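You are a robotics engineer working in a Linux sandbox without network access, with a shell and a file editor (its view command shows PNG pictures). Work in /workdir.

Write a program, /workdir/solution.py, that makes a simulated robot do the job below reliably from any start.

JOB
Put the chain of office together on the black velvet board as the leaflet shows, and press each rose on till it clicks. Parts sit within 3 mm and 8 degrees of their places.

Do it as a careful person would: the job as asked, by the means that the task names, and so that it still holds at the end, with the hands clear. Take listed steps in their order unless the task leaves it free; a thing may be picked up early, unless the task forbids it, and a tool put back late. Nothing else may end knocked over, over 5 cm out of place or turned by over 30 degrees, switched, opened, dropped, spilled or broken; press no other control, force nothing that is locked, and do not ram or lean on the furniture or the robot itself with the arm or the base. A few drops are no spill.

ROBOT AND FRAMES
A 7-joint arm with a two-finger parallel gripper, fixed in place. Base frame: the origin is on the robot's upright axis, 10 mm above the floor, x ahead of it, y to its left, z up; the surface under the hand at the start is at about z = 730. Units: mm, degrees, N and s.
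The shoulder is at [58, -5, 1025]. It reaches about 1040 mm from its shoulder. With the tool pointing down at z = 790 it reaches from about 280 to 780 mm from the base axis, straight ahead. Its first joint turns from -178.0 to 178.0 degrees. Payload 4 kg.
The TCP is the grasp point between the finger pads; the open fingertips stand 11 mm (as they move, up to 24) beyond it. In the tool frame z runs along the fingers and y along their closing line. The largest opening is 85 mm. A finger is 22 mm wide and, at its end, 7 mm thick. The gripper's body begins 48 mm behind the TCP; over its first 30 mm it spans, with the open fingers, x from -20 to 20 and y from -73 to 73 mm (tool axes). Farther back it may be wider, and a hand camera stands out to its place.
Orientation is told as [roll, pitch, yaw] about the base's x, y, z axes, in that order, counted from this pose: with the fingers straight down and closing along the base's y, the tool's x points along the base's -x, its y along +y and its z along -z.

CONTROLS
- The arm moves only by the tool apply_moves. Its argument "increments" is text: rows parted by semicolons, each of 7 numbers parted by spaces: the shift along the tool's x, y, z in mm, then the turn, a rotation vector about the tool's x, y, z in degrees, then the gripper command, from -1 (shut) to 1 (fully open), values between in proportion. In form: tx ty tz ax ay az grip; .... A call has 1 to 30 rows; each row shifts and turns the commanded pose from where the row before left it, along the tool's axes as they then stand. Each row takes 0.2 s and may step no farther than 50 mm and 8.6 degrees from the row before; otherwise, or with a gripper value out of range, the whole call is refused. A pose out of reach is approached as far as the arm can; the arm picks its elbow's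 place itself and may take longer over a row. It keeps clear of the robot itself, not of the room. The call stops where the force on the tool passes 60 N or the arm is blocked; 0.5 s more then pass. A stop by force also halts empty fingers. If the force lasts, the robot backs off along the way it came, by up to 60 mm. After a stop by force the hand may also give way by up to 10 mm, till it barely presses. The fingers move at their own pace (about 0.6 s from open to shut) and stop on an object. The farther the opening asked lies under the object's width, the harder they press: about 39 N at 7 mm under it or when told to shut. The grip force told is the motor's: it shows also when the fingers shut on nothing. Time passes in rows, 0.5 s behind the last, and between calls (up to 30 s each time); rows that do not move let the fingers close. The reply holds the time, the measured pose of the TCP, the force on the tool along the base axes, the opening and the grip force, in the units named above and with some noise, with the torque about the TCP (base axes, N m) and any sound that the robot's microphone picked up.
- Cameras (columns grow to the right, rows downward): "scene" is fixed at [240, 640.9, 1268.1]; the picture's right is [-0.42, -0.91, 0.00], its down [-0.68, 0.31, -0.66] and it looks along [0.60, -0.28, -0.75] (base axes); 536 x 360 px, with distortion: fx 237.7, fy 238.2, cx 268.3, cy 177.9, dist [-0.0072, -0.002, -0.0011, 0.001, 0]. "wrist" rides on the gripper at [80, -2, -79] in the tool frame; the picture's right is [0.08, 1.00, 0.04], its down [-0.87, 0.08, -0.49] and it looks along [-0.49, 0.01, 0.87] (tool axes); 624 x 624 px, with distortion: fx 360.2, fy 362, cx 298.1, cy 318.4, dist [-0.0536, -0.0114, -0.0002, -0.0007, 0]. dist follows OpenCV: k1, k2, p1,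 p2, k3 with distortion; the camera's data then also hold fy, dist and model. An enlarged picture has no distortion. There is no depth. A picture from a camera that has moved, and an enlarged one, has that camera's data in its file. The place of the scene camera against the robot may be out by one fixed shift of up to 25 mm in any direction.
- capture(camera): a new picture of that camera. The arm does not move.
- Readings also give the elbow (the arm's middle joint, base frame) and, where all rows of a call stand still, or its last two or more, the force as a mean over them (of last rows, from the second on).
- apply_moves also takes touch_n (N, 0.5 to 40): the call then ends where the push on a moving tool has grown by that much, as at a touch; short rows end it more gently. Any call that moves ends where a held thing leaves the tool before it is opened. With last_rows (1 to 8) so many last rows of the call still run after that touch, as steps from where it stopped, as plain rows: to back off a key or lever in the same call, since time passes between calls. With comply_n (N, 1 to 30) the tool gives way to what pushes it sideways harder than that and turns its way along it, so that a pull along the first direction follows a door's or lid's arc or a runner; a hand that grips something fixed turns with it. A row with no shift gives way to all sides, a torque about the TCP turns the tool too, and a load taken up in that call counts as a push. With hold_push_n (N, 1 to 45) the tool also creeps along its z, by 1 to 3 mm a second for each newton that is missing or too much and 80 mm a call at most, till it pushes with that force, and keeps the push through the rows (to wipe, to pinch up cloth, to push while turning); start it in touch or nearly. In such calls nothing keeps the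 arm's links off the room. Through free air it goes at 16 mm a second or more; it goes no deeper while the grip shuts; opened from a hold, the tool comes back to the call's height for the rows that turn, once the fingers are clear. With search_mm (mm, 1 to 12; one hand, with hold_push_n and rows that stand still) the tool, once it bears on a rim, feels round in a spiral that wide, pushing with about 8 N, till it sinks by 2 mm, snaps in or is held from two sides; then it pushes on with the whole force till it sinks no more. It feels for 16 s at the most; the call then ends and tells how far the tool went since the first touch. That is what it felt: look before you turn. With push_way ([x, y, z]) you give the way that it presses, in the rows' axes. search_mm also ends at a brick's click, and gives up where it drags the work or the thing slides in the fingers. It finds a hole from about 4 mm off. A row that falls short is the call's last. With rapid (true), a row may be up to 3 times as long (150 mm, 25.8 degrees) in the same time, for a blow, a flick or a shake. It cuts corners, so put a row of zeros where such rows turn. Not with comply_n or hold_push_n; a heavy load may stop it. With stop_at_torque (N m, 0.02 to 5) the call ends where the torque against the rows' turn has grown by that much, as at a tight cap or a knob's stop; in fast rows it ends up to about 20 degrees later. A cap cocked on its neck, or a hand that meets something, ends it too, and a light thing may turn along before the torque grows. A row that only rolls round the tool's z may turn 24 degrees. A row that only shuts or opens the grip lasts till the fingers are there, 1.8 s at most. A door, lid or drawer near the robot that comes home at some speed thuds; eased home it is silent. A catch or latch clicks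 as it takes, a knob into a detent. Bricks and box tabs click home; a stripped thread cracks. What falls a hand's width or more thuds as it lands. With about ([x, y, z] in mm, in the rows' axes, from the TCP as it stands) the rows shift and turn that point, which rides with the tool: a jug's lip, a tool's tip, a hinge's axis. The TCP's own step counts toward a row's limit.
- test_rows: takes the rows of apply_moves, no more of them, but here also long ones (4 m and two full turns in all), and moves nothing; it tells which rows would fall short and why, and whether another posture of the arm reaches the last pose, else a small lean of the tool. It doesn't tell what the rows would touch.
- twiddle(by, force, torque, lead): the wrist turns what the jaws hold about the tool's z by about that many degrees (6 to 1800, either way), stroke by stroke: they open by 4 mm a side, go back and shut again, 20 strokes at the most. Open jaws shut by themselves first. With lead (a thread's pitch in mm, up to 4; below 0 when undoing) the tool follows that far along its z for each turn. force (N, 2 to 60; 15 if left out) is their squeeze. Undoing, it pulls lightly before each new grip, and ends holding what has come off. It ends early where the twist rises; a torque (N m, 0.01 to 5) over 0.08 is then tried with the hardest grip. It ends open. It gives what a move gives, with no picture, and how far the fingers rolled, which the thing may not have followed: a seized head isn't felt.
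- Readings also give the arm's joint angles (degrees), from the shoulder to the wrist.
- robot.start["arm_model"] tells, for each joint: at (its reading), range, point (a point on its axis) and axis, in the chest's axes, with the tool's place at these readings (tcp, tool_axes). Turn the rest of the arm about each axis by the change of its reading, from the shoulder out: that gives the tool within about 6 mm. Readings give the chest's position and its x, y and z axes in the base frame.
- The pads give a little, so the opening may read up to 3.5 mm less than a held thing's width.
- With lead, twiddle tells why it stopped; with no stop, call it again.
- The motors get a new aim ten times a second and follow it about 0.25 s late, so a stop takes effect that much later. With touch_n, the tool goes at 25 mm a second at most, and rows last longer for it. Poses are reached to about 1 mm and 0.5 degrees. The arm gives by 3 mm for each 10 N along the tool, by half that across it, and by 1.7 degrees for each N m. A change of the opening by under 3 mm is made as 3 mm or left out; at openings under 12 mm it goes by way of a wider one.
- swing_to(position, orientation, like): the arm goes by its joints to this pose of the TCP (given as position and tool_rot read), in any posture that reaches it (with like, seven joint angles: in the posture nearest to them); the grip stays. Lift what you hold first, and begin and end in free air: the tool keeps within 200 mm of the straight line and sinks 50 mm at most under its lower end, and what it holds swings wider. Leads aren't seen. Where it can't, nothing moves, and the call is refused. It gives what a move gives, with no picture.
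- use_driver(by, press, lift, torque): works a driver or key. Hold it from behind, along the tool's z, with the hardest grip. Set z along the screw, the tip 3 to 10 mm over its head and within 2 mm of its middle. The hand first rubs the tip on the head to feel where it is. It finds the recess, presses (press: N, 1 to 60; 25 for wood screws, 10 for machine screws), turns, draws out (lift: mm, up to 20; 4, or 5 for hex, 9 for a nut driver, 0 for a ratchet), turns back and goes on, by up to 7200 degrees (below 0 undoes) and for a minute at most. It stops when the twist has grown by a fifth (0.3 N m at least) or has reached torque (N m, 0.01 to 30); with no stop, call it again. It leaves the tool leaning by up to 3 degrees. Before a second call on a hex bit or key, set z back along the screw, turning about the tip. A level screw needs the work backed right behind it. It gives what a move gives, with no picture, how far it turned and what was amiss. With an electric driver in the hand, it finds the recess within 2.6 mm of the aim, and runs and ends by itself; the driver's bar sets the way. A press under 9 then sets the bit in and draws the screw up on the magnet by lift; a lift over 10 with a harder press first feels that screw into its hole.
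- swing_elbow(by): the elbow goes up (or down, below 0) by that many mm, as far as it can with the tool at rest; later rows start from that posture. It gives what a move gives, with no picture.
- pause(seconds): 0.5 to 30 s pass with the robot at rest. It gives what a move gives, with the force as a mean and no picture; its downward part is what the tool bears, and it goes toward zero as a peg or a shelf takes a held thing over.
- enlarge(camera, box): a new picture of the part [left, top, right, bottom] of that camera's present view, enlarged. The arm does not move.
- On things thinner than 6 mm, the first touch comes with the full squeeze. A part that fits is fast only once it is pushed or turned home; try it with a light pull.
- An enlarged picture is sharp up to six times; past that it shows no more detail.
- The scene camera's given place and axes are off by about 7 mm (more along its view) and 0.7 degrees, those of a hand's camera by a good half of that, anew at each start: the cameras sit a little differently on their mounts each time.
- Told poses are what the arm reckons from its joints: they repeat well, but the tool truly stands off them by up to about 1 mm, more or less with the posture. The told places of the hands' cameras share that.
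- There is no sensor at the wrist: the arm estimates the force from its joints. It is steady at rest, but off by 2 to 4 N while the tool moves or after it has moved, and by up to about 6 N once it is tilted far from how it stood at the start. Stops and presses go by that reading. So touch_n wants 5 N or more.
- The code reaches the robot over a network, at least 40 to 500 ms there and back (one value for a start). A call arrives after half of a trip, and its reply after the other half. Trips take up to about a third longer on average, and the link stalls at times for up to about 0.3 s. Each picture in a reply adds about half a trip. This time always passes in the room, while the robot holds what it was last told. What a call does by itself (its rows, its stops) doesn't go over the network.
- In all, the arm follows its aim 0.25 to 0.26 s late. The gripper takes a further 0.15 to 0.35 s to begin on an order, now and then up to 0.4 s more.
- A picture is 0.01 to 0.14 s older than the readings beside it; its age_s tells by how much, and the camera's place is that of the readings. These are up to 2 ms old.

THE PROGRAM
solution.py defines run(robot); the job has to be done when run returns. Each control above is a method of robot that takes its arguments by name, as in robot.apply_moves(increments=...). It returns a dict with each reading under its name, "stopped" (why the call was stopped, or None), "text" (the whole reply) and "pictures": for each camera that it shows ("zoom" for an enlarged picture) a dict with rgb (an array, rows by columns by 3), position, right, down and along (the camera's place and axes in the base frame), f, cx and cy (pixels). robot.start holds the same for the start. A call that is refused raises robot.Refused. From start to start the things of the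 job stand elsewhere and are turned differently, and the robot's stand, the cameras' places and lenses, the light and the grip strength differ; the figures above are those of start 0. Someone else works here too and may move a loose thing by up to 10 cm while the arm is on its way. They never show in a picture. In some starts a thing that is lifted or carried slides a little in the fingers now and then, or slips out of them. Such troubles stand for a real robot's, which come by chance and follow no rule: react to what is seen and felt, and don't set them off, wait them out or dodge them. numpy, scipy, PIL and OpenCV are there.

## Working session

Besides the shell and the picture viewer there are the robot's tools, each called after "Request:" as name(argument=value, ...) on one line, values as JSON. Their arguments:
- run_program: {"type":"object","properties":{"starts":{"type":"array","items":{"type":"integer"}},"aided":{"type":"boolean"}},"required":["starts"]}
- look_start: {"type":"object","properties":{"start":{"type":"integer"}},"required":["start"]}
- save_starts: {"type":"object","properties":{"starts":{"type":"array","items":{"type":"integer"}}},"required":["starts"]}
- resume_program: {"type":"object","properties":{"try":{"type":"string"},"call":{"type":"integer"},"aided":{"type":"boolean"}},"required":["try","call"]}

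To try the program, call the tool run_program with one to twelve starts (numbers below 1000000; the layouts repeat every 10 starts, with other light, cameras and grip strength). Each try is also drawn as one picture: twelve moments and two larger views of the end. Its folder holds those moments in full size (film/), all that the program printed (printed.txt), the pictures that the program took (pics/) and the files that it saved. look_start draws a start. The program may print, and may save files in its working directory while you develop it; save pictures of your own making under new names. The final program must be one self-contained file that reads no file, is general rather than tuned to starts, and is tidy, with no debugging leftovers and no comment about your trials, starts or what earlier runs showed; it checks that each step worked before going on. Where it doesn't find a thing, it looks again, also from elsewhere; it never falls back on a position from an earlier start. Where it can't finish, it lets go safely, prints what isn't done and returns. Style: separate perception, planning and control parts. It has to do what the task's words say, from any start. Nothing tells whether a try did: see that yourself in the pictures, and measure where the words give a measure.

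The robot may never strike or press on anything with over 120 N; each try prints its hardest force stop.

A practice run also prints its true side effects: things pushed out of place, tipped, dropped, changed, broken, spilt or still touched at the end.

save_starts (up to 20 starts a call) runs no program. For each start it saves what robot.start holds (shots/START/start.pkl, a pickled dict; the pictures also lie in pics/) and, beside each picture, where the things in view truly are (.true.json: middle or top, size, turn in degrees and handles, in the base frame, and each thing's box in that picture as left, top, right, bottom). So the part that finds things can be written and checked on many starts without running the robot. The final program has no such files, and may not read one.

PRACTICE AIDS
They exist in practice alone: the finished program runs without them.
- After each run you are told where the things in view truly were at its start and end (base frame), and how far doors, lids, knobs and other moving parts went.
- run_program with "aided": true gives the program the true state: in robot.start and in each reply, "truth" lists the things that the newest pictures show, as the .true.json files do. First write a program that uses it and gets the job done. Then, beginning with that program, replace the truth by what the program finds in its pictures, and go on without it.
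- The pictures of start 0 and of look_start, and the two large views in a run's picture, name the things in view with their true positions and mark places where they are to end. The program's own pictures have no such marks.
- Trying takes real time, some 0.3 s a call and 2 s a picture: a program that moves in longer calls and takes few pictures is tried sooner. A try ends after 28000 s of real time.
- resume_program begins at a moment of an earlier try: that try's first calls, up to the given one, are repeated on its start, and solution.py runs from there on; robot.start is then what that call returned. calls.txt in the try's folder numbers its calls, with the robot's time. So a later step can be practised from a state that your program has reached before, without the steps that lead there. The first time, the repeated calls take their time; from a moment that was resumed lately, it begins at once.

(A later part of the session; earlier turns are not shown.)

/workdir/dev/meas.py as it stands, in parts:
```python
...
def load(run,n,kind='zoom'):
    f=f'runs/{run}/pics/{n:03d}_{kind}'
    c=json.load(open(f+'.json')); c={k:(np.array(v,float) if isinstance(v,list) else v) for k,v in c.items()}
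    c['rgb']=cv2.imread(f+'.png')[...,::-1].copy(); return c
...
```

View /workdir/dev/m.png

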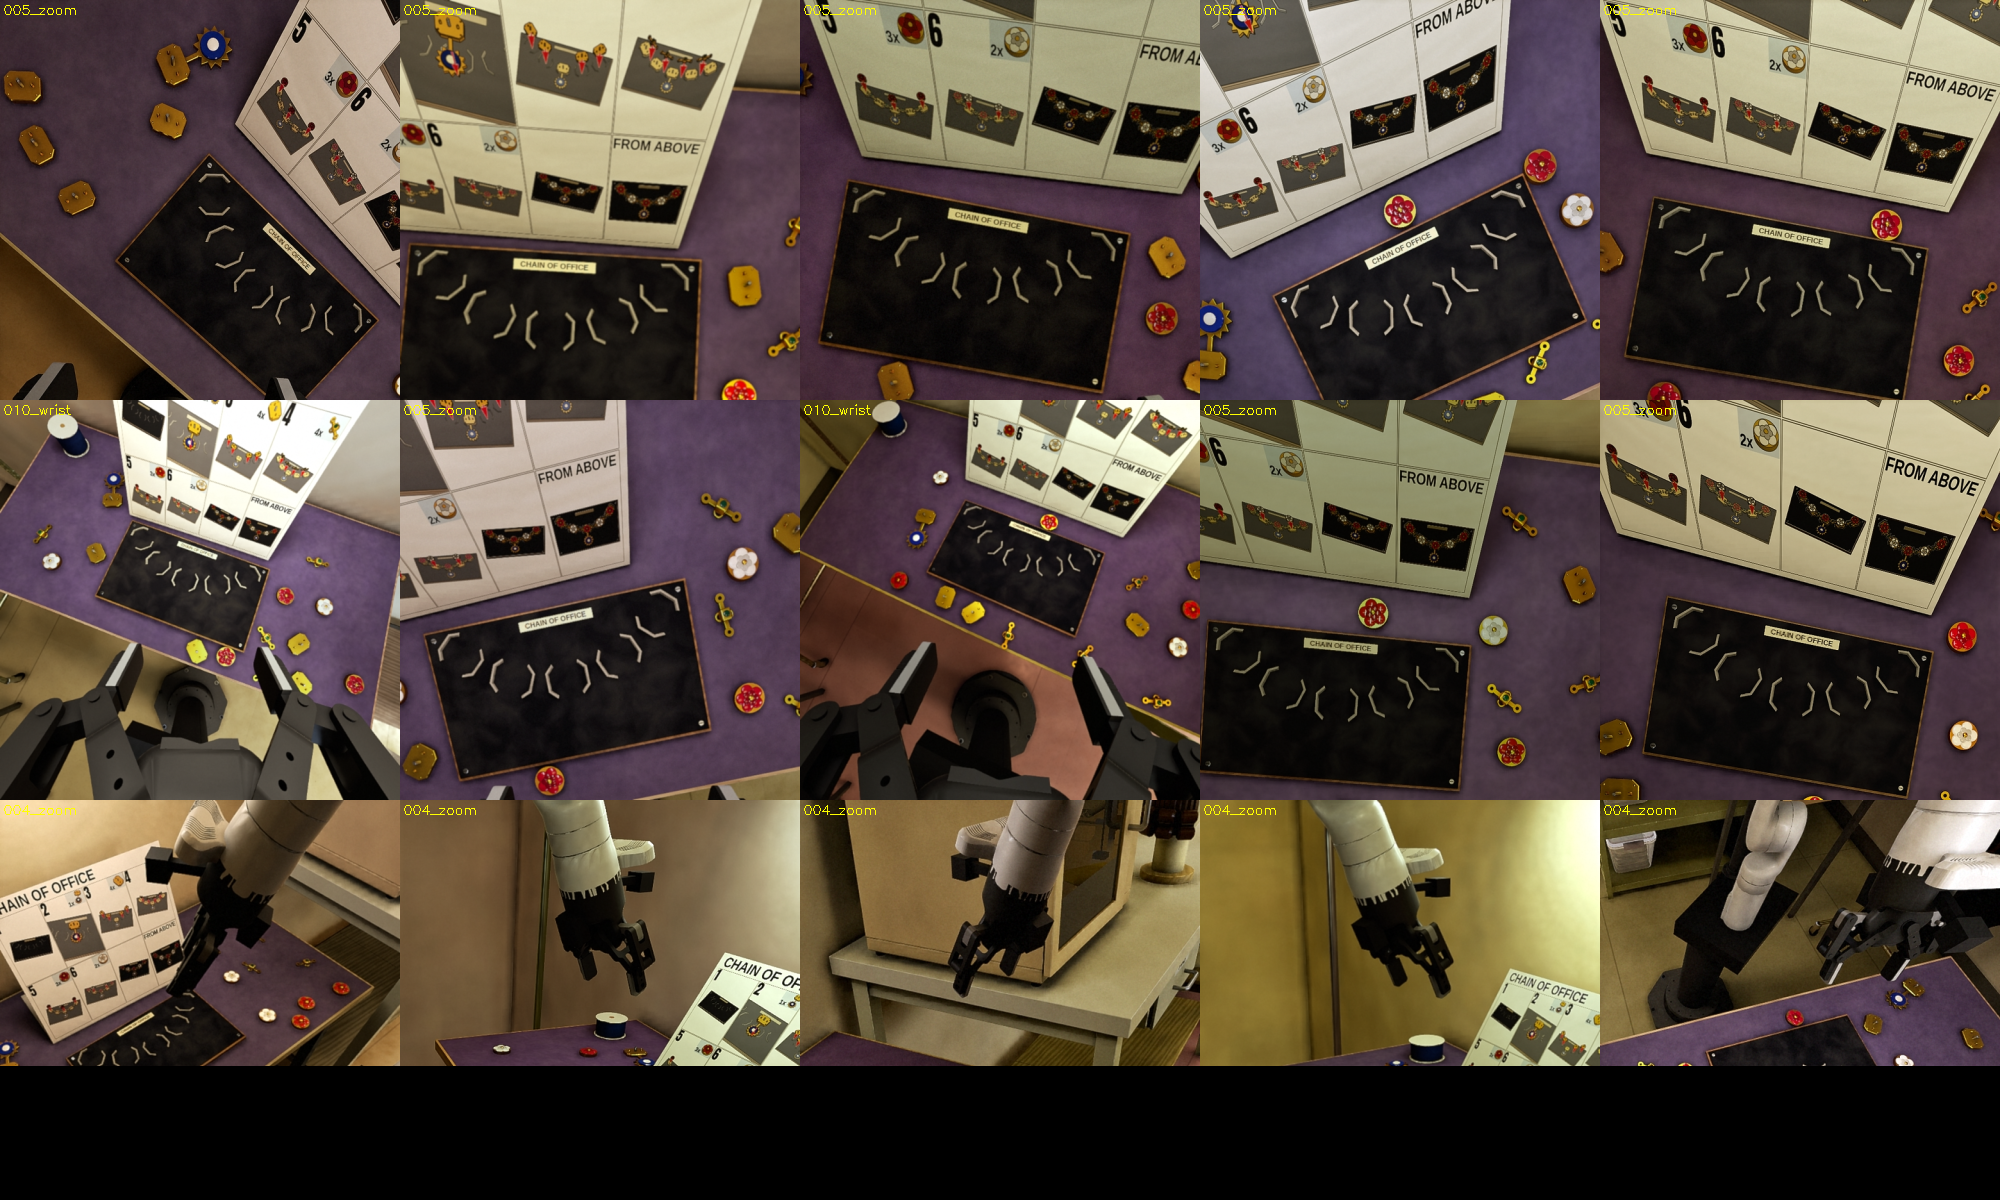

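```bash
mkdir -p /workdir/src && cd /workdir && cat > src/a_base.py <<'EOF'
"""Put the chain of office together on the velvet board, as its leaflet shows.

The pendant plate and four back plates go into the board's nests, four links
over the plates' pegs, and then the red and the white roses onto the posts.

The file has five parts: geometry, the things' shapes, perception, planning and
control. Units are mm, degrees and N. A pose is a 4 x 4 matrix in the base frame.
"""
import itertools
from dataclasses import dataclass, field, replace

import cv2
import numpy as np
from scipy import fft
from scipy.optimize import least_squares
from scipy.spatial.transform import Rotation

# =============================================================================
# Geometry
# =============================================================================

FINGERS_DOWN = np.diag([-1.0, 1.0, -1.0, 1.0])


def frame(position=(0, 0, 0), yaw=0.0, pitch=0.0, roll=0.0):
    pose = np.eye(4)
    pose[:3, :3] = Rotation.from_euler("xyz", [roll, pitch, yaw], degrees=True).as_matrix()
    pose[:3, 3] = position
    return pose


def hand_frame(position, heading, lean=0.0):
    """Tool pose with the camera's side toward heading and the fingers leaning that way."""
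    return frame(position, heading + 180, lean) @ FINGERS_DOWN


def inverse(pose):
    return np.linalg.inv(pose)


def apply(pose, points):
    return np.asarray(points, float) @ pose[:3, :3].T + pose[:3, 3]


def nudged(pose, step):
    """The pose shifted by step[:3] and turned about its origin by step[3:] (base axes)."""
    moved = pose.copy()
    moved[:3, :3] = Rotation.from_rotvec(step[3:], degrees=True).as_matrix() @ pose[:3, :3]
    moved[:3, 3] += step[:3]
    return moved


def step_between(start, end):
    """The step for which nudged(start, step) is end."""
    turn = Rotation.from_matrix(end[:3, :3] @ start[:3, :3].T).as_rotvec(degrees=True)
    return np.concatenate([end[:3, 3] - start[:3, 3], turn])


def raised(pose, height):
    moved = pose.copy()
    moved[2, 3] += height
    return moved


def yaw_of(pose):
    return np.degrees(np.arctan2(pose[1, 0], pose[0, 0]))


def tilt_of(pose):
    return np.degrees(np.arccos(np.clip(pose[2, 2], -1, 1)))


def levelled(pose):
    return frame(pose[:3, 3], yaw_of(pose))


def gap(first, second):
    """Level distance between two poses."""
    return np.linalg.norm(first[:2, 3] - second[:2, 3])


def wrapped(angle, period=360):
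    return (angle + period / 2) % period - period / 2


def direction(angle):
    return np.array([np.cos(np.radians(angle)), np.sin(np.radians(angle)), 0.0])


def plane_grid(half_x, half_y, cell):
    """Points (rows, columns, 3) of the plane z = 0, with the origin at the middle one."""
    nx, ny = int(np.ceil(half_x / cell)), int(np.ceil(half_y / cell))
    x, y = np.meshgrid(np.arange(-nx, nx + 1) * cell, np.arange(-ny, ny + 1) * cell)
    return np.stack([x, y, np.zeros_like(x)], -1)


EOF
cat > src/b_shapes.py <<'EOF'
# =============================================================================
# Shapes: the things at their nominal size; the true scale is measured at the start
# =============================================================================
#
# A shape's edges are rows of: point (3), tangent (3), the way the edge faces (3)
# and a flag for outline points, which have the brighter side on their left.

PLATE_HALF, PLATE_CORNER, PLATE_TOP, PLATE_BEVEL = (26.44, 20.57), 8.82, 6.82, 0.98
PEG_X, PEG_TOP, POST_TOP = 15.64, 11.13, 18.42
EYE_X, EYE_TOP, BOSS_TOP = 25.28, 3.66, 11.0
ROSE_RADIUS, ROSE_RIM, ROSE_TOP = 22.0, 7.58, 13.8
STAR_Y = -66.64
ARC_RADIUS, ARC_STEP, NEST_TOP = 195.5, 24.0, 2.95
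BOARD_HALF, BOARD_FRONT, BOARD_BACK, BOARD_THICKNESS = 191.3, -112.7, 103.2, 11.0


def line_edges(start, end, count, facing=(0, 1), outline=False):
    """Points along a level edge; facing is (to its right, up)."""
    start, end = np.array(start, float), np.array(end, float)
    tangent = (end - start) / np.linalg.norm(end - start)
    face = np.array([tangent[1] * facing[0], -tangent[0] * facing[0], facing[1]])
    points = start + np.linspace(0.08, 0.92, count)[:, None] * (end - start)
    rest = np.concatenate([tangent, face / np.linalg.norm(face), [outline]])
    return np.hstack([points, np.tile(rest, (count, 1))])


def polygon_edges(corners, z, spacing, sides=None, **kind):
    edges = []
    for i in sides or range(len(corners)):
        a, b = np.array(corners[i]), np.array(corners[(i + 1) % len(corners)])
        count = max(2, round(np.linalg.norm(b - a) / spacing))
        edges.append(line_edges([*a, z], [*b, z], count, **kind))
    return np.vstack(edges)


def circle_edges(centre, radius, count, span=180, facing=(0, 1), outline=False, hole=False):
    """Points of a level circle within span degrees of +x; facing is (outward, up)."""
    angle = np.radians(span * ((np.arange(count) + 0.5) * 2 / count - 1))
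    out = np.stack([np.cos(angle), np.sin(angle), np.zeros(count)], 1)
    tangent = np.cross([0, 0, -1 if hole else 1], out)
    face = (out * facing[0] + [0, 0, facing[1]]) / np.hypot(*facing)
    return np.hstack([centre + radius * out, tangent, face, np.full((count, 1), outline)])


def placed_edges(pose, edges):
    turn = pose[:3, :3].T
    return np.hstack([apply(pose, edges[:, :3]), edges[:, 3:6] @ turn, edges[:, 6:9] @ turn,
                      edges[:, 9:]])


def octagon(grown=0.0):
    """The plate's corners, anticlockwise, with its sides moved out by grown."""
    a, b = np.add(PLATE_HALF, grown)
    c = PLATE_CORNER + grown * (2 - np.sqrt(2))
    return [(a - c, -b), (a, c - b), (a, b - c), (a - c, b),
            (c - a, b), (-a, b - c), (-a, c - b), (c - a, -b)]


def plate_edges():
    return np.vstack([
        polygon_edges(octagon(), PLATE_TOP - PLATE_BEVEL, 2, facing=(1, 1), outline=True),
        polygon_edges(octagon(-PLATE_BEVEL), PLATE_TOP, 2),
        circle_edges((0, 0, POST_TOP), 1.97, 20),
        circle_edges((PEG_X, 0, PEG_TOP), 1.48, 10),
        circle_edges((-PEG_X, 0, PEG_TOP), 1.48, 10)])


def pendant_edges():
    star = [(0, STAR_Y) + (22.3 if i % 2 else 29.95) * direction(15 * i)[:2] for i in range(24)]
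    return np.vstack([
        plate_edges(),
        polygon_edges(star, 4.1, 3, [i for i in range(24) if i not in (5, 6)], outline=True),
        circle_edges((0, STAR_Y, 8.27), 8.84, 24, outline=True)])


def link_edges():
    half = np.vstack([
        circle_edges((EYE_X, 0, EYE_TOP), 6.64, 30, span=145, outline=True),
        circle_edges((EYE_X, 0, EYE_TOP), 2.9, 14, hole=True),
        line_edges((11, -2.9, 3.4), (18, -2.9, 3.4), 5, outline=True),
        line_edges((18, 2.9, 3.4), (11, 2.9, 3.4), 5, outline=True)])
    return np.vstack([half, placed_edges(frame(yaw=180), half),
                      circle_edges((0, 0, 10.43), 5.06, 24, facing=(1, 1), outline=True,
                                   hole=True)])


def rose_edges():
    petal = circle_edges((12.21, 0, 7.54), 8.88, 14, span=80, facing=(1, 1.5))
    return np.vstack([circle_edges((0, 0, ROSE_RIM), ROSE_RADIUS, 110, outline=True)]
                     + [placed_edges(frame(yaw=72 * i), petal) for i in range(5)])


def nest_edges():
    sides = [0, 1, 2, 4, 5, 6]
    return np.vstack([
        polygon_edges(octagon(4.6), NEST_TOP, 2.5, sides, outline=True),
        polygon_edges(octagon(1.7), NEST_TOP, 2.5, sides),
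        polygon_edges(octagon(0.3)[::-1], 1.0, 2.5, sides, facing=(1, 0.8), outline=True)])


def nest_frame(index, scale=1.0):
    """Pose of nest 0 (left) to 4 (right) on the board, whose origin is in the middle nest."""
    angle = (index - 2) * ARC_STEP
    return frame(scale * ARC_RADIUS * (direction(angle - 90) + (0, 1, 0)), angle)


def board_edges():
    label = [(54, 78.85), (54, 93), (-54, 93), (-54, 78.85)]
    velvet = [(BOARD_HALF, BOARD_BACK), (BOARD_HALF, BOARD_FRONT),
              (-BOARD_HALF, BOARD_FRONT), (-BOARD_HALF, BOARD_BACK)]
    return np.vstack([polygon_edges(label, 0.3, 3, outline=True),
                      polygon_edges(velvet, 0, 8, outline=True)])


def marked_board_edges():
    return np.vstack([board_edges()]
                     + [placed_edges(nest_frame(i), nest_edges()[::2]) for i in range(5)])


@dataclass(frozen=True)
class Grip:
    """One way to hold a thing; a rough one only serves to move it elsewhere."""
    across: float        # direction of the closing line on the thing
    width: float
    tip_height: float    # of the fingertips over the thing's underside
    centre_y: float = 0.0
    cost: float = 0.0
    rough: bool = False


@dataclass(frozen=True, eq=False)
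class Shape:
    name: str
    edges: np.ndarray
    period: float        # it looks the same when turned by this much
    body: np.ndarray     # upright cylinders (x, y, radius, height) that enclose it
    grips: tuple = ()

    @property
    def radius(self):
        return np.hypot(self.edges[:, 0], self.edges[:, 1]).max()

    def scaled(self, scale):
        edges = self.edges.copy()
        edges[:, :3] *= scale
        grips = tuple(replace(g, width=g.width * scale, tip_height=g.tip_height * scale,
                              centre_y=g.centre_y * scale) for g in self.grips)
        return Shape(self.name, edges, self.period, np.array(self.body) * scale, grips)


def make_shapes(scale):
    plate_body = [(0, 0, 3, POST_TOP), (-10, 0, 22, PEG_TOP), (10, 0, 22, PEG_TOP)]
    corner_grips = tuple(Grip(a, 54.0, 1.3, cost=12, rough=True) for a in (45, 135))
    star_grips = tuple(Grip(a, 53.0, 1.0, STAR_Y, 25, True) for a in (-60, -30, 0, 30, 60))
    shapes = [
        Shape("pendant", pendant_edges(), 360,
              plate_body + [(0, STAR_Y, 29, 9), (0, -30, 10, 5)],
              (Grip(0, 52.9, 1.8),) + corner_grips + star_grips),
        Shape("plate", plate_edges(), 180, plate_body,
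              (Grip(90, 41.1, 1.3), Grip(0, 52.9, 1.8, cost=12)) + corner_grips),
        Shape("link", link_edges(), 180,
              [(0, 0, 14, BOSS_TOP), (-22, 0, 10, EYE_TOP), (22, 0, 10, EYE_TOP)],
              (Grip(90, 14.5, 4.6), Grip(0, 16.5, 5.0, cost=10, rough=True))),
        Shape("rose", rose_edges(), 72, [(0, 0, ROSE_RADIUS, ROSE_TOP)],
              tuple(Grip(18 + 36 * i, 42.0, 1.3) for i in range(5))),
        Shape("nest", nest_edges(), 180, []),
        Shape("board", board_edges(), 360, []),
        Shape("marked board", marked_board_edges(), 360, [])]
    return {shape.name: shape.scaled(scale) for shape in shapes}


def fingertip_reach(opening):
    """How far the fingertips stand beyond the TCP: they swing on 57 mm links."""
    return 24.5 - 57.15 * (1 - np.sqrt(1 - ((opening - 10) / 114.3) ** 2))


def finger_boxes(opening):
    """Boxes (low corner, high corner) round the fingers and the palm, in the tool frame."""
    inner, tip = opening / 2, fingertip_reach(opening)
    side = [((-11, inner, tip - 39), (11, inner + 7.5, tip)),
            ((-9, inner + 7, tip - 39), (9, inner + 15, tip - 17)),
            ((-20, max(0, inner - 12), -48), (20, max(inner + 32, 60), tip - 39))]
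    mirrored = [((lo[0], -hi[1], lo[2]), (hi[0], -lo[1], hi[2])) for lo, hi in side]
    return side + mirrored + [((-20, -73, -80), (20, 73, -48)), ((-38, -43, -130), (38, 43, -55))]


EOF
cat > src/c_vision.py <<'EOF'
# =============================================================================
# Perception
# =============================================================================

# How far a fit may stray from its guess: shifts along and turns about the base's axes.
LYING = (20, 20, 0.7, 0.1, 0.1, 20)
FREE = (20, 20, 6, 8, 8, 20)


def camera_frame(picture):
    pose = np.eye(4)
    pose[:3] = np.stack([picture[k] for k in ("right", "down", "along", "position")], 1)
    return pose


class View:
    """A picture, its camera, and the boxes (pose, low, high) that hide parts of it."""

    def __init__(self, picture, mount_error=np.eye(4), blinds=()):
        self.rgb = np.asarray(picture["rgb"], np.float32)
        self.told = camera_frame(picture)
        self.pose = self.told @ mount_error
        self.focal = np.array([picture["f"], picture.get("fy", picture["f"])])
        self.centre = np.array([picture["cx"], picture["cy"]])
        self.distortion = picture.get("dist", np.zeros(5))
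        self.blinds = list(blinds)
        # Gilt, enamel and the nests all have more of this than cloth or velvet.
        self.lustre = np.log(np.maximum(self.rgb @ np.float32([0.6, 0.6, -0.5]), 0) + 20)
        self.tones = cv2.GaussianBlur(20 * np.sqrt(self.rgb + 30), (0, 0), 0.8)

    @property
    def size(self):
        return np.array(self.rgb.shape[1::-1])

    def project(self, points):
        local = apply(inverse(self.pose), points)
        x, y = np.moveaxis(local[..., :2] / np.maximum(local[..., 2:], 1e-3), -1, 0)
        k1, k2, p1, p2, k3 = self.distortion
        r2 = np.minimum(x * x + y * y, 4.0)
        gain = np.maximum(1 + r2 * (k1 + r2 * (k2 + r2 * k3)), 0.75)
        bent = np.stack([x * gain + 2 * p1 * x * y + p2 * (r2 + 2 * x * x),
                         y * gain + 2 * p2 * x * y + p1 * (r2 + 2 * y * y)], -1)
        return np.clip(bent * self.focal + self.centre, -1e4, 1e4)

    def pixel_size(self, point):
        """Width of one pixel at the point."""
        return max(apply(inverse(self.pose), point)[2], 1.0) / self.focal[0]

    def sees(self, points):
        """Which of the points lie in the picture with no blind before them."""
        pixels = self.project(points)
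        seen = ((pixels > 3) & (pixels < self.size - 4)).all(-1)
        for pose, low, high in self.blinds:
            eye = apply(inverse(pose), self.pose[:3, 3])
            ray = apply(inverse(pose), points) - eye + 1e-9
            first, second = (low - eye) / ray, (high - eye) / ray
            enter = np.minimum(first, second).max(-1)
            leave = np.maximum(first, second).min(-1)
            seen &= (enter > leave) | (enter > 1) | (leave < 0)
        return seen

    def sample(self, image, points, blur=0.0):
        """The image's values at a grid of points; blur is in pixels."""
        if blur > 0.4:
            image = cv2.GaussianBlur(image, (0, 0), blur)
        return cv2.remap(image, self.project(points).astype(np.float32), None,
                         cv2.INTER_LINEAR, borderMode=cv2.BORDER_REPLICATE)


@dataclass
class Sighting:
    pose: np.ndarray
    score: float


def match_outline(view, shape, guess, reach, cell, turns, floor=None):
    """Search the plane of guess, reach far and at the given turns, for the shape's outline.

    Gives the best sighting or, with floor, all that score more, the best first.
    """
    outline = shape.edges[shape.edges[:, 9] > 0]
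    height = np.median(outline[:, 2])
    plane = guess @ frame((0, 0, height))
    half = reach + shape.radius + 8 + 2 * cell
    grid = plane_grid(half, half, cell)
    points = apply(plane, grid)
    flat = view.sample(view.lustre, points, 0.45 * cell / view.pixel_size(plane[:3, 3]))
    flat = cv2.GaussianBlur(flat, (0, 0), 0.7)
    slope = (cv2.Sobel(flat, -1, 1, 0) + 1j * cv2.Sobel(flat, -1, 0, 1)) / 8
    slope *= view.sees(points) / np.hypot(np.abs(slope), 0.05)
    size = (fft.next_fast_len(len(flat)),) * 2
    spectrum = fft.fft2(slope.astype(np.complex64), size)
    eye = apply(inverse(plane), view.pose[:3, 3])
    best, best_turn = np.full(flat.shape, -1.0), np.zeros(flat.shape)
    for turn in turns:
        edges = placed_edges(frame((0, 0, -height), turn), outline)
        spots = edges[:, :2] + (edges[:, :2] - eye[:2]) * edges[:, 2:3] / (eye[2] - edges[:, 2:3])
        columns, rows = np.round(spots / cell).astype(int).T
        pattern = np.zeros(size, np.complex64)
        np.add.at(pattern, (rows % size[0], columns % size[1]), 1j * edges[:, 3] - edges[:, 4])
        score = fft.ifft2(spectrum * fft.fft2(pattern).conj()).real[:len(flat), :len(flat)]
        best_turn[score > best] = turn
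        best = np.maximum(best, score)
    best = np.where(np.abs(grid).max(-1) <= reach, best / len(outline), -1)
    if floor is None:
        peaks = [np.unravel_index(best.argmax(), best.shape)]
    else:
        peaks = zip(*np.nonzero((best > floor) & (best == cv2.dilate(best, np.ones((9, 9))))))
    found = [Sighting(guess @ frame(grid[p], best_turn[p]), best[p]) for p in peaks]
    return sorted(found, key=lambda sighting: -sighting.score)


def find_edges(view, edges, reach):
    """Look across each edge, up to reach pixels far, for a step in the picture.

    Gives which edges are in view, which were found, their pixels and their normals.
    """
    pixels = view.project(edges[:, :3])
    along = view.project(edges[:, :3] + 0.1 * edges[:, 3:6]) - pixels
    along /= np.linalg.norm(along, axis=1, keepdims=True) + 1e-9
    normals = np.stack([along[:, 1], -along[:, 0]], 1)
    sight = view.pose[:3, 3] - edges[:, :3]
    shown = view.sees(edges[:, :3])
    shown &= (sight * edges[:, 6:9]).sum(1) > 0.2 * np.linalg.norm(sight, axis=1)

    offsets = np.arange(-np.ceil(reach) - 1, np.ceil(reach) + 1.1, 0.5)
    probes = (pixels[:, None] + offsets[None, :, None] * normals[:, None]).astype(np.float32)
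    profile = cv2.remap(view.tones, probes, None, cv2.INTER_CUBIC, borderMode=cv2.BORDER_REPLICATE)
    change = profile[:, 2:] - profile[:, :-2]
    strength = np.sqrt(change ** 2 @ np.float32([0.45, 0.45, 0.1]))
    wrong_way = (edges[:, 9:] > 0) & (change[:, 1:-1] @ np.float32([0.6, 0.6, -0.5]) < 0)
    before, here, after = strength[:, :-2], strength[:, 1:-1], strength[:, 2:]
    offsets = offsets[2:-2]
    merit = ((here >= before) & (here > after) & (here > 2.5) & ~wrong_way) * np.minimum(here, 14)
    merit = merit * np.exp(-2 * (offsets / reach) ** 2)
    pick = np.arange(len(edges)), merit.argmax(1)
    bend = np.minimum(before[pick] - 2 * here[pick] + after[pick], -1e-6)
    offset = offsets[pick[1]] + np.clip(0.25 * (before[pick] - after[pick]) / bend, -0.5, 0.5)
    return shown, shown & (merit[pick] > 0), pixels + offset[:, None] * normals, normals


def fit_edges(view, shape, guess, freedom, reaches=(1.5, 1.2, 0.9, 0.6, 0.45, 0.35)):
    """Move the shape from guess till its edges lie on those in the picture.

    The score is the share of the edges in view that were found where they belong.
    """
    pixel = view.pixel_size(guess[:3, 3])
    step, prior = np.zeros(6), np.diag(1.0 / np.square(freedom))
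    for reach in np.maximum(np.divide(reaches, pixel), 1.5):
        edges = placed_edges(nudged(guess, step), shape.edges)
        shown, found, pixels, normals = find_edges(view, edges, reach)
        if found.sum() < 12:
            return Sighting(guess, 0.0)

        def misses(trial):
            points = apply(nudged(guess, trial), shape.edges[found, :3])
            return ((view.project(points) - pixels[found]) * normals[found]).sum(1)

        miss = misses(step)
        slopes = np.stack([misses(step + 0.01 * unit) - miss for unit in np.eye(6)], 1) / 0.01
        for _ in range(4):
            weights = 40 / len(miss) / ((reach / 5) ** 2 + miss ** 2)
            step -= np.linalg.solve(slopes.T @ (weights[:, None] * slopes) + prior,
                                    slopes.T @ (weights * miss) + prior @ step)
            miss = misses(step)
    hits = (np.abs(miss) < max(0.18 / pixel, 0.7)).sum()
    return Sighting(nudged(guess, step), hits / max(shown.sum(), 0.3 * len(shown)))


def turn_to_petals(view, shape, pose):
    """The rose's pose turned to where its petals are: its round outline doesn't tell."""
    petals = shape.edges[shape.edges[:, 9] == 0]

    def contrast(turn):
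        edges = placed_edges(pose @ frame(yaw=turn), petals)
        inward = np.cross(pose[:3, 2], edges[:, 3:6])
        inner, outer = view.sample(view.tones, np.stack([edges[:, :3] + 1.2 * inward,
                                                         edges[:, :3] - 0.7 * inward]))
        return np.sqrt(np.linalg.norm(inner - outer, axis=1))[view.sees(edges[:, :3])].sum()

    return pose @ frame(yaw=max(range(-36, 36, 2), key=contrast))


def locate(view, shape, guess, reach, spread, freedom=LYING):
    """Find the shape within reach mm and spread degrees of guess, as exactly as can be."""
    cell = max(0.6, view.pixel_size(guess[:3, 3]))
    count = 0 if shape.name == "rose" else int(np.radians(spread) * shape.radius / cell / 1.5)
    turns = np.linspace(-spread, spread, 2 * count + 1) if count else [0]
    pose = match_outline(view, shape, guess, reach, cell, turns)[0].pose
    if shape.name == "rose":
        pose = turn_to_petals(view, shape, pose)
    return fit_edges(view, shape, pose, freedom)


def rose_colour(view, shape, pose):
    ring = circle_edges((0, 0, 0.42 * shape.radius), 0.55 * shape.radius, 40)[None, :, :3]
    red, green, _ = np.median(view.sample(view.rgb, apply(pose, ring))[0], axis=0)
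    return "red" if red > 2.2 * green else "white"


@dataclass(eq=False)
class Part:
    shape: Shape
    pose: np.ndarray
    colour: str = ""
    score: float = 0.0

    @property
    def kind(self):
        return f"{self.colour} {self.shape.name}".strip()

    def cylinders(self):
        """Its body in the base frame, as rows of x, y, radius and top."""
        body = self.shape.body
        tops = apply(self.pose, body[:, [0, 1, 3]])
        return np.column_stack([tops[:, :2], body[:, 2], tops[:, 2]])

    def overlaps(self, other):
        """Whether the two lie so far in each other that they can't both be there."""
        mine, theirs = self.cylinders()[:, None], other.cylinders()[None]
        distance = np.linalg.norm(mine[..., :2] - theirs[..., :2], axis=-1)
        return (distance < 0.8 * np.maximum(mine[..., 2], theirs[..., 2])).any()


def distinct(parts):
    """The parts without those that a better sighting explains."""
    kept = []
    for part in sorted(parts, key=lambda p: -p.score - 0.3 * (p.shape.name == "pendant")):
        if not any(part.overlaps(other) for other in kept):
            kept.append(part)
    return kept


def detect_parts(view, shapes, centre, reach):
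    """All parts that lie within reach of the point centre, at about its height."""
    parts = []
    for name in ("pendant", "plate", "link", "rose"):
        shape = shapes[name]
        turns = [0] if name == "rose" else np.arange(0, shape.period, 240 / shape.radius)
        for rough in match_outline(view, shape, frame(centre), reach, 1.5, turns, 0.4)[:14]:
            seen = locate(view, shape, rough.pose, 3, 6, (20, 20, 5, 0.1, 0.1, 20))
            colour = rose_colour(view, shape, seen.pose) if name == "rose" else ""
            parts.append(Part(shape, seen.pose, colour, (rough.score + seen.score) / 2))
            parts[-1].dbg = (round(rough.score, 2), round(seen.score, 2))
    return parts


def detect_board(view, height):
    """The best match for the board on a level plane, as a sighting and a scale."""
    def search(guess, reach, cell, turns, scales):
        board = make_shapes(1.0)["board"]
        return max(((match_outline(view, board.scaled(scale), guess, reach, cell, turns)[0], scale)
                    for scale in scales), key=lambda match: match[0].score)

    seen, scale = search(frame((200, 0, height)), 700, 8, range(0, 360, 4), (0.94, 1.02, 1.1, 1.18))
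    return search(seen.pose, 20, 2.5, [*range(-5, 6), *range(175, 186)],
                  scale + np.linspace(-0.06, 0.06, 9))


EOF
cat > dev/common.py <<'EOF'
import sys,json,pickle,glob,time,os
import numpy as np,cv2
np.set_printoptions(precision=2,suppress=True,linewidth=170)
_src=''.join(open(f).read() for f in sorted(glob.glob('/workdir/src/[a-z]_*.py')))
open('/workdir/dev/sol.py','w').write(_src)
from sol import *
import sol
def pic(f):
    f=f.rsplit('.',1)[0] if f.endswith(('.png','.json')) else f
    c=json.load(open(f+'.json')); c={k:(np.array(v,float) if isinstance(v,list) else v) for k,v in c.items()}
    c['rgb']=cv2.imread(f+'.png')[...,::-1].copy(); return c
def truth(s):
    th={}
    for c in ['scene','wrist']:
        for t in json.load(open(f'/workdir/shots/{s}/pics/000_{c}.true.json'))['things']:
            if 'size' in t: th[(t['name'],tuple(t['centre']))]=t
    return list(th.values())
KIND={'gilt back plate':'plate','pendant plate':'pendant','gilt link':'link','red enamel rose':'red rose','white enamel rose':'white rose'}
def draw(im,view,shape,pose,col=(255,255,0),r=8):
    E=placed_edges(pose,shape.edges);sh,fo,_,_=find_edges(view,E,2)
    for u,f in zip(view.project(E[sh,:3]),fo[sh]): cv2.circle(im,tuple((u*8).round().astype(int).tolist()),r,col if f else (0,0,255),-1,cv2.LINE_AA,3)
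    return im
def bgr(view): return view.rgb[...,::-1].astype(np.uint8).copy()
def mont(ims,cols,size=None,out='/workdir/dev/m.png'):
    if size: ims=[cv2.resize(i,None,fx=size/max(i.shape),fy=size/max(i.shape),interpolation=cv2.INTER_AREA) for i in ims]
    H=max(i.shape[0] for i in ims);W=max(i.shape[1] for i in ims)
    ims=[cv2.copyMakeBorder(i,0,H-i.shape[0],0,W-i.shape[1],0) for i in ims]
    while len(ims)%cols: ims.append(ims[0]*0)
    cv2.imwrite(out,np.vstack([np.hstack(ims[i:i+cols]) for i in range(0,len(ims),cols)]))
EOF
cat > dev/t1.py <<'EOF'
from common import *
for s in (10,1,2,3,4,5,6,7,8,9):
    T=truth(s);z=T[0]['foot_top_z'][0];sc=[t for t in T if 'pend' in t['name']][0]['size'][1]/114.5
    P=sorted(glob.glob(f'runs/007_start{s}/pics/*.png'))
    t0=time.time();o=[]
    for f in [P[0]]+[p for p in P[2:] if 'wrist' in p]:
        b,k=detect_board(View(pic(f)),750);o.append(f'{b.pose[:2,3].round()} {yaw_of(b.pose):.0f} k={k:.2f} s={b.score:.2f}')
    print(s,f'sc={sc:.3f}',' | '.join(o),f'{time.time()-t0:.1f}s')
    v=View(pic([p for p in P if 'zoom' in p][-1]));ray=v.pose[:3,:3]@np.r_[(312-v.centre)/v.focal,1];c=v.pose[:3,3]+ray*(z-v.pose[2,3])/ray[2]
    t0=time.time();parts=detect_parts(v,make_shapes(sc),c,380)
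    good=[];bad=[];hit=set()
    for p in parts:
        c=apply(p.pose,[0,-36.5*sc if p.kind=='pendant' else 0,0])
        m=[i for i,t in enumerate(T) if KIND.get(t['name'])==p.kind and np.hypot(*(np.array(t['centre'])-c)[:2])<16 and i not in hit]
        hit|=set(m);(good if m else bad).append((p.kind[:4],*map(float,p.dbg)))
    print('   good',good,f'{time.time()-t0:.1f}s');print('   bad',sorted(bad,key=lambda b:-b[1]-b[2])[:4],'missed',[t['name'] for i,t in enumerate(T) if i not in hit and t['name'] in KIND and (np.abs(v.project(np.array(t['centre']))-312)<280).all()])
EOF
python dev/t1.py
```

```text
10 sc=0.996 [464. 217.] 92 k=1.11 s=0.56 | [497. 237.] -88 k=0.95 s=0.96 | [504. 229.] -88 k=0.96 s=0.91 | [486. 240.] -88 k=0.97 s=0.83 2.7s
   good [('pend', 0.82, 0.81), ('plat', 0.98, 0.81), ('plat', 0.98, 0.87), ('plat', 0.98, 0.83), ('plat', 0.97, 0.84)] 2.5s
   bad [('plat', 0.95, 0.77), ('pend', 0.57, 0.6), ('pend', 0.51, 0.66), ('pend', 0.53, 0.56)] missed []
1 sc=1.083 [566. 147.] -80 k=1.11 s=0.90 | [534. 136.] -81 k=1.09 s=0.97 | [532. 134.] -81 k=1.15 s=0.59 | [530. 135.] -80 k=1.07 s=0.81 2.9s
   good [('plat', 0.98, 0.71), ('link', 0.56, 0.57), ('red ', 0.55, 0.68)] 2.5s
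   bad [('link', 0.63, 0.48), ('link', 0.7, 0.39), ('pend', 0.49, 0.58), ('link', 0.67, 0.37)] missed []
2 sc=1.013 [321. 513.] -52 k=1.05 s=0.90 | [335. 473.] -52 k=1.05 s=0.98 | [331. 479.] -51 k=1.05 s=0.71 | [340. 472.] -51 k=1.02 s=0.79 2.6s
   good [('plat', 0.98, 0.74), ('plat', 0.78, 0.75), ('red ', 0.98, 0.77)] 2.4s
   bad [('link', 0.57, 0.52), ('link', 0.55, 0.51), ('link', 0.62, 0.43), ('link', 0.61, 0.43)] missed []
3 sc=0.987 [586.  83.] -53 k=0.98 s=0.98 | [582.  82.] -53 k=0.97 s=0.96 | [587.  82.] -54 k=0.97 s=0.90 | [582.  82.] -54 k=0.97 s=0.91 2.2s
   good [('pend', 0.59, 0.75), ('link', 0.72, 0.79), ('whit', 0.99, 0.82), ('red ', 0.99, 0.74), ('red ', 0.98, 0.94)] 2.1s
   bad [('plat', 0.61, 0.51), ('link', 0.69, 0.4), ('plat', 0.68, 0.4), ('whit', 0.65, 0.36)] missed []
4 sc=1.031 [336. 460.] -47 k=1.03 s=0.98 | [339. 466.] -47 k=1.02 s=0.98 | [346. 462.] -47 k=1.01 s=0.73 | [337. 467.] -47 k=1.01 s=0.93 2.2s
   good [('plat', 0.52, 0.59), ('link', 0.64, 0.96), ('red ', 0.99, 0.91), ('red ', 0.96, 0.79), ('red ', 0.5, 0.97)] 2.0s
   bad [('link', 0.64, 0.46), ('plat', 0.71, 0.38), ('link', 0.65, 0.4), ('link', 0.55, 0.47)] missed []
5 sc=1.109 [592. 208.] -92 k=1.11 s=0.88 | [584. 195.] -92 k=1.10 s=0.84 | [ 726. -302.] 169 k=1.19 s=0.48 | [587. 196.] -92 k=1.10 s=0.97 2.2s
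   good [('plat', 0.99, 0.57), ('link', 0.9, 0.91), ('link', 0.76, 0.82), ('whit', 0.99, 0.84), ('red ', 0.99, 0.74), ('red ', 0.99, 0.79)] 2.0s
   bad [('pend', 0.51, 0.46), ('whit', 0.69, 0.28), ('whit', 0.51, 0.43), ('plat', 0.53, 0.4)] missed []
6 sc=1.013 [ 435. -316.] -126 k=1.03 s=0.97 | [ 431. -333.] -126 k=1.01 s=0.97 | [ 431. -333.] -126 k=1.01 s=0.78 | [ 433. -338.] -126 k=1.01 s=0.89 2.4s
   good [('plat', 0.97, 0.7), ('plat', 0.58, 0.44), ('link', 0.83, 0.79), ('link', 0.81, 0.85), ('whit', 0.99, 0.77), ('red ', 0.99, 0.74), ('red ', 0.98, 0.68)] 2.3s
   bad [('link', 0.66, 0.54), ('pend', 0.53, 0.52), ('plat', 0.7, 0.35), ('whit', 0.7, 0.34)] missed []
7 sc=1.004 [624. 176.] -90 k=1.01 s=0.91 | [632. 160.] -91 k=0.99 s=0.97 | [ 507. -312.] 90 k=1.12 s=0.47 | [637. 166.] -91 k=0.99 s=0.97 2.5s
   good [('plat', 0.99, 0.66), ('plat', 0.98, 0.76), ('link', 0.95, 0.76), ('link', 0.79, 0.64), ('link', 0.79, 0.75), ('whit', 0.99, 0.86), ('red ', 0.99, 0.81)] 2.3s
   bad [('whit', 0.73, 0.32), ('link', 0.6, 0.42), ('pend', 0.5, 0.51), ('whit', 0.67, 0.31)] missed []
8 sc=0.961 [376. 435.] -56 k=0.97 s=0.82 | [370. 415.] -57 k=0.94 s=0.98 | [375. 413.] -57 k=0.92 s=0.71 | [367. 417.] -57 k=0.94 s=0.89 2.5s
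   good [('plat', 0.98, 0.79), ('link', 0.81, 1.0), ('link', 0.79, 0.94), ('whit', 0.99, 0.83), ('red ', 0.99, 0.89), ('red ', 0.97, 0.76)] 2.2s
   bad [('plat', 0.67, 0.38), ('link', 0.59, 0.46), ('link', 0.54, 0.51), ('link', 0.59, 0.45)] missed []
9 sc=0.978 [384. 432.] -53 k=0.99 s=0.85 | [382. 438.] -53 k=0.99 s=0.98 | [382. 438.] -52 k=0.99 s=0.87 | [386. 442.] -52 k=0.99 s=0.92 2.4s
   good [('plat', 0.66, 0.79), ('whit', 0.99, 0.88), ('red ', 0.99, 0.97)] 2.3s
   bad [('link', 0.56, 0.5), ('link', 0.54, 0.52), ('link', 0.56, 0.48), ('whit', 0.64, 0.38)] missed []
```

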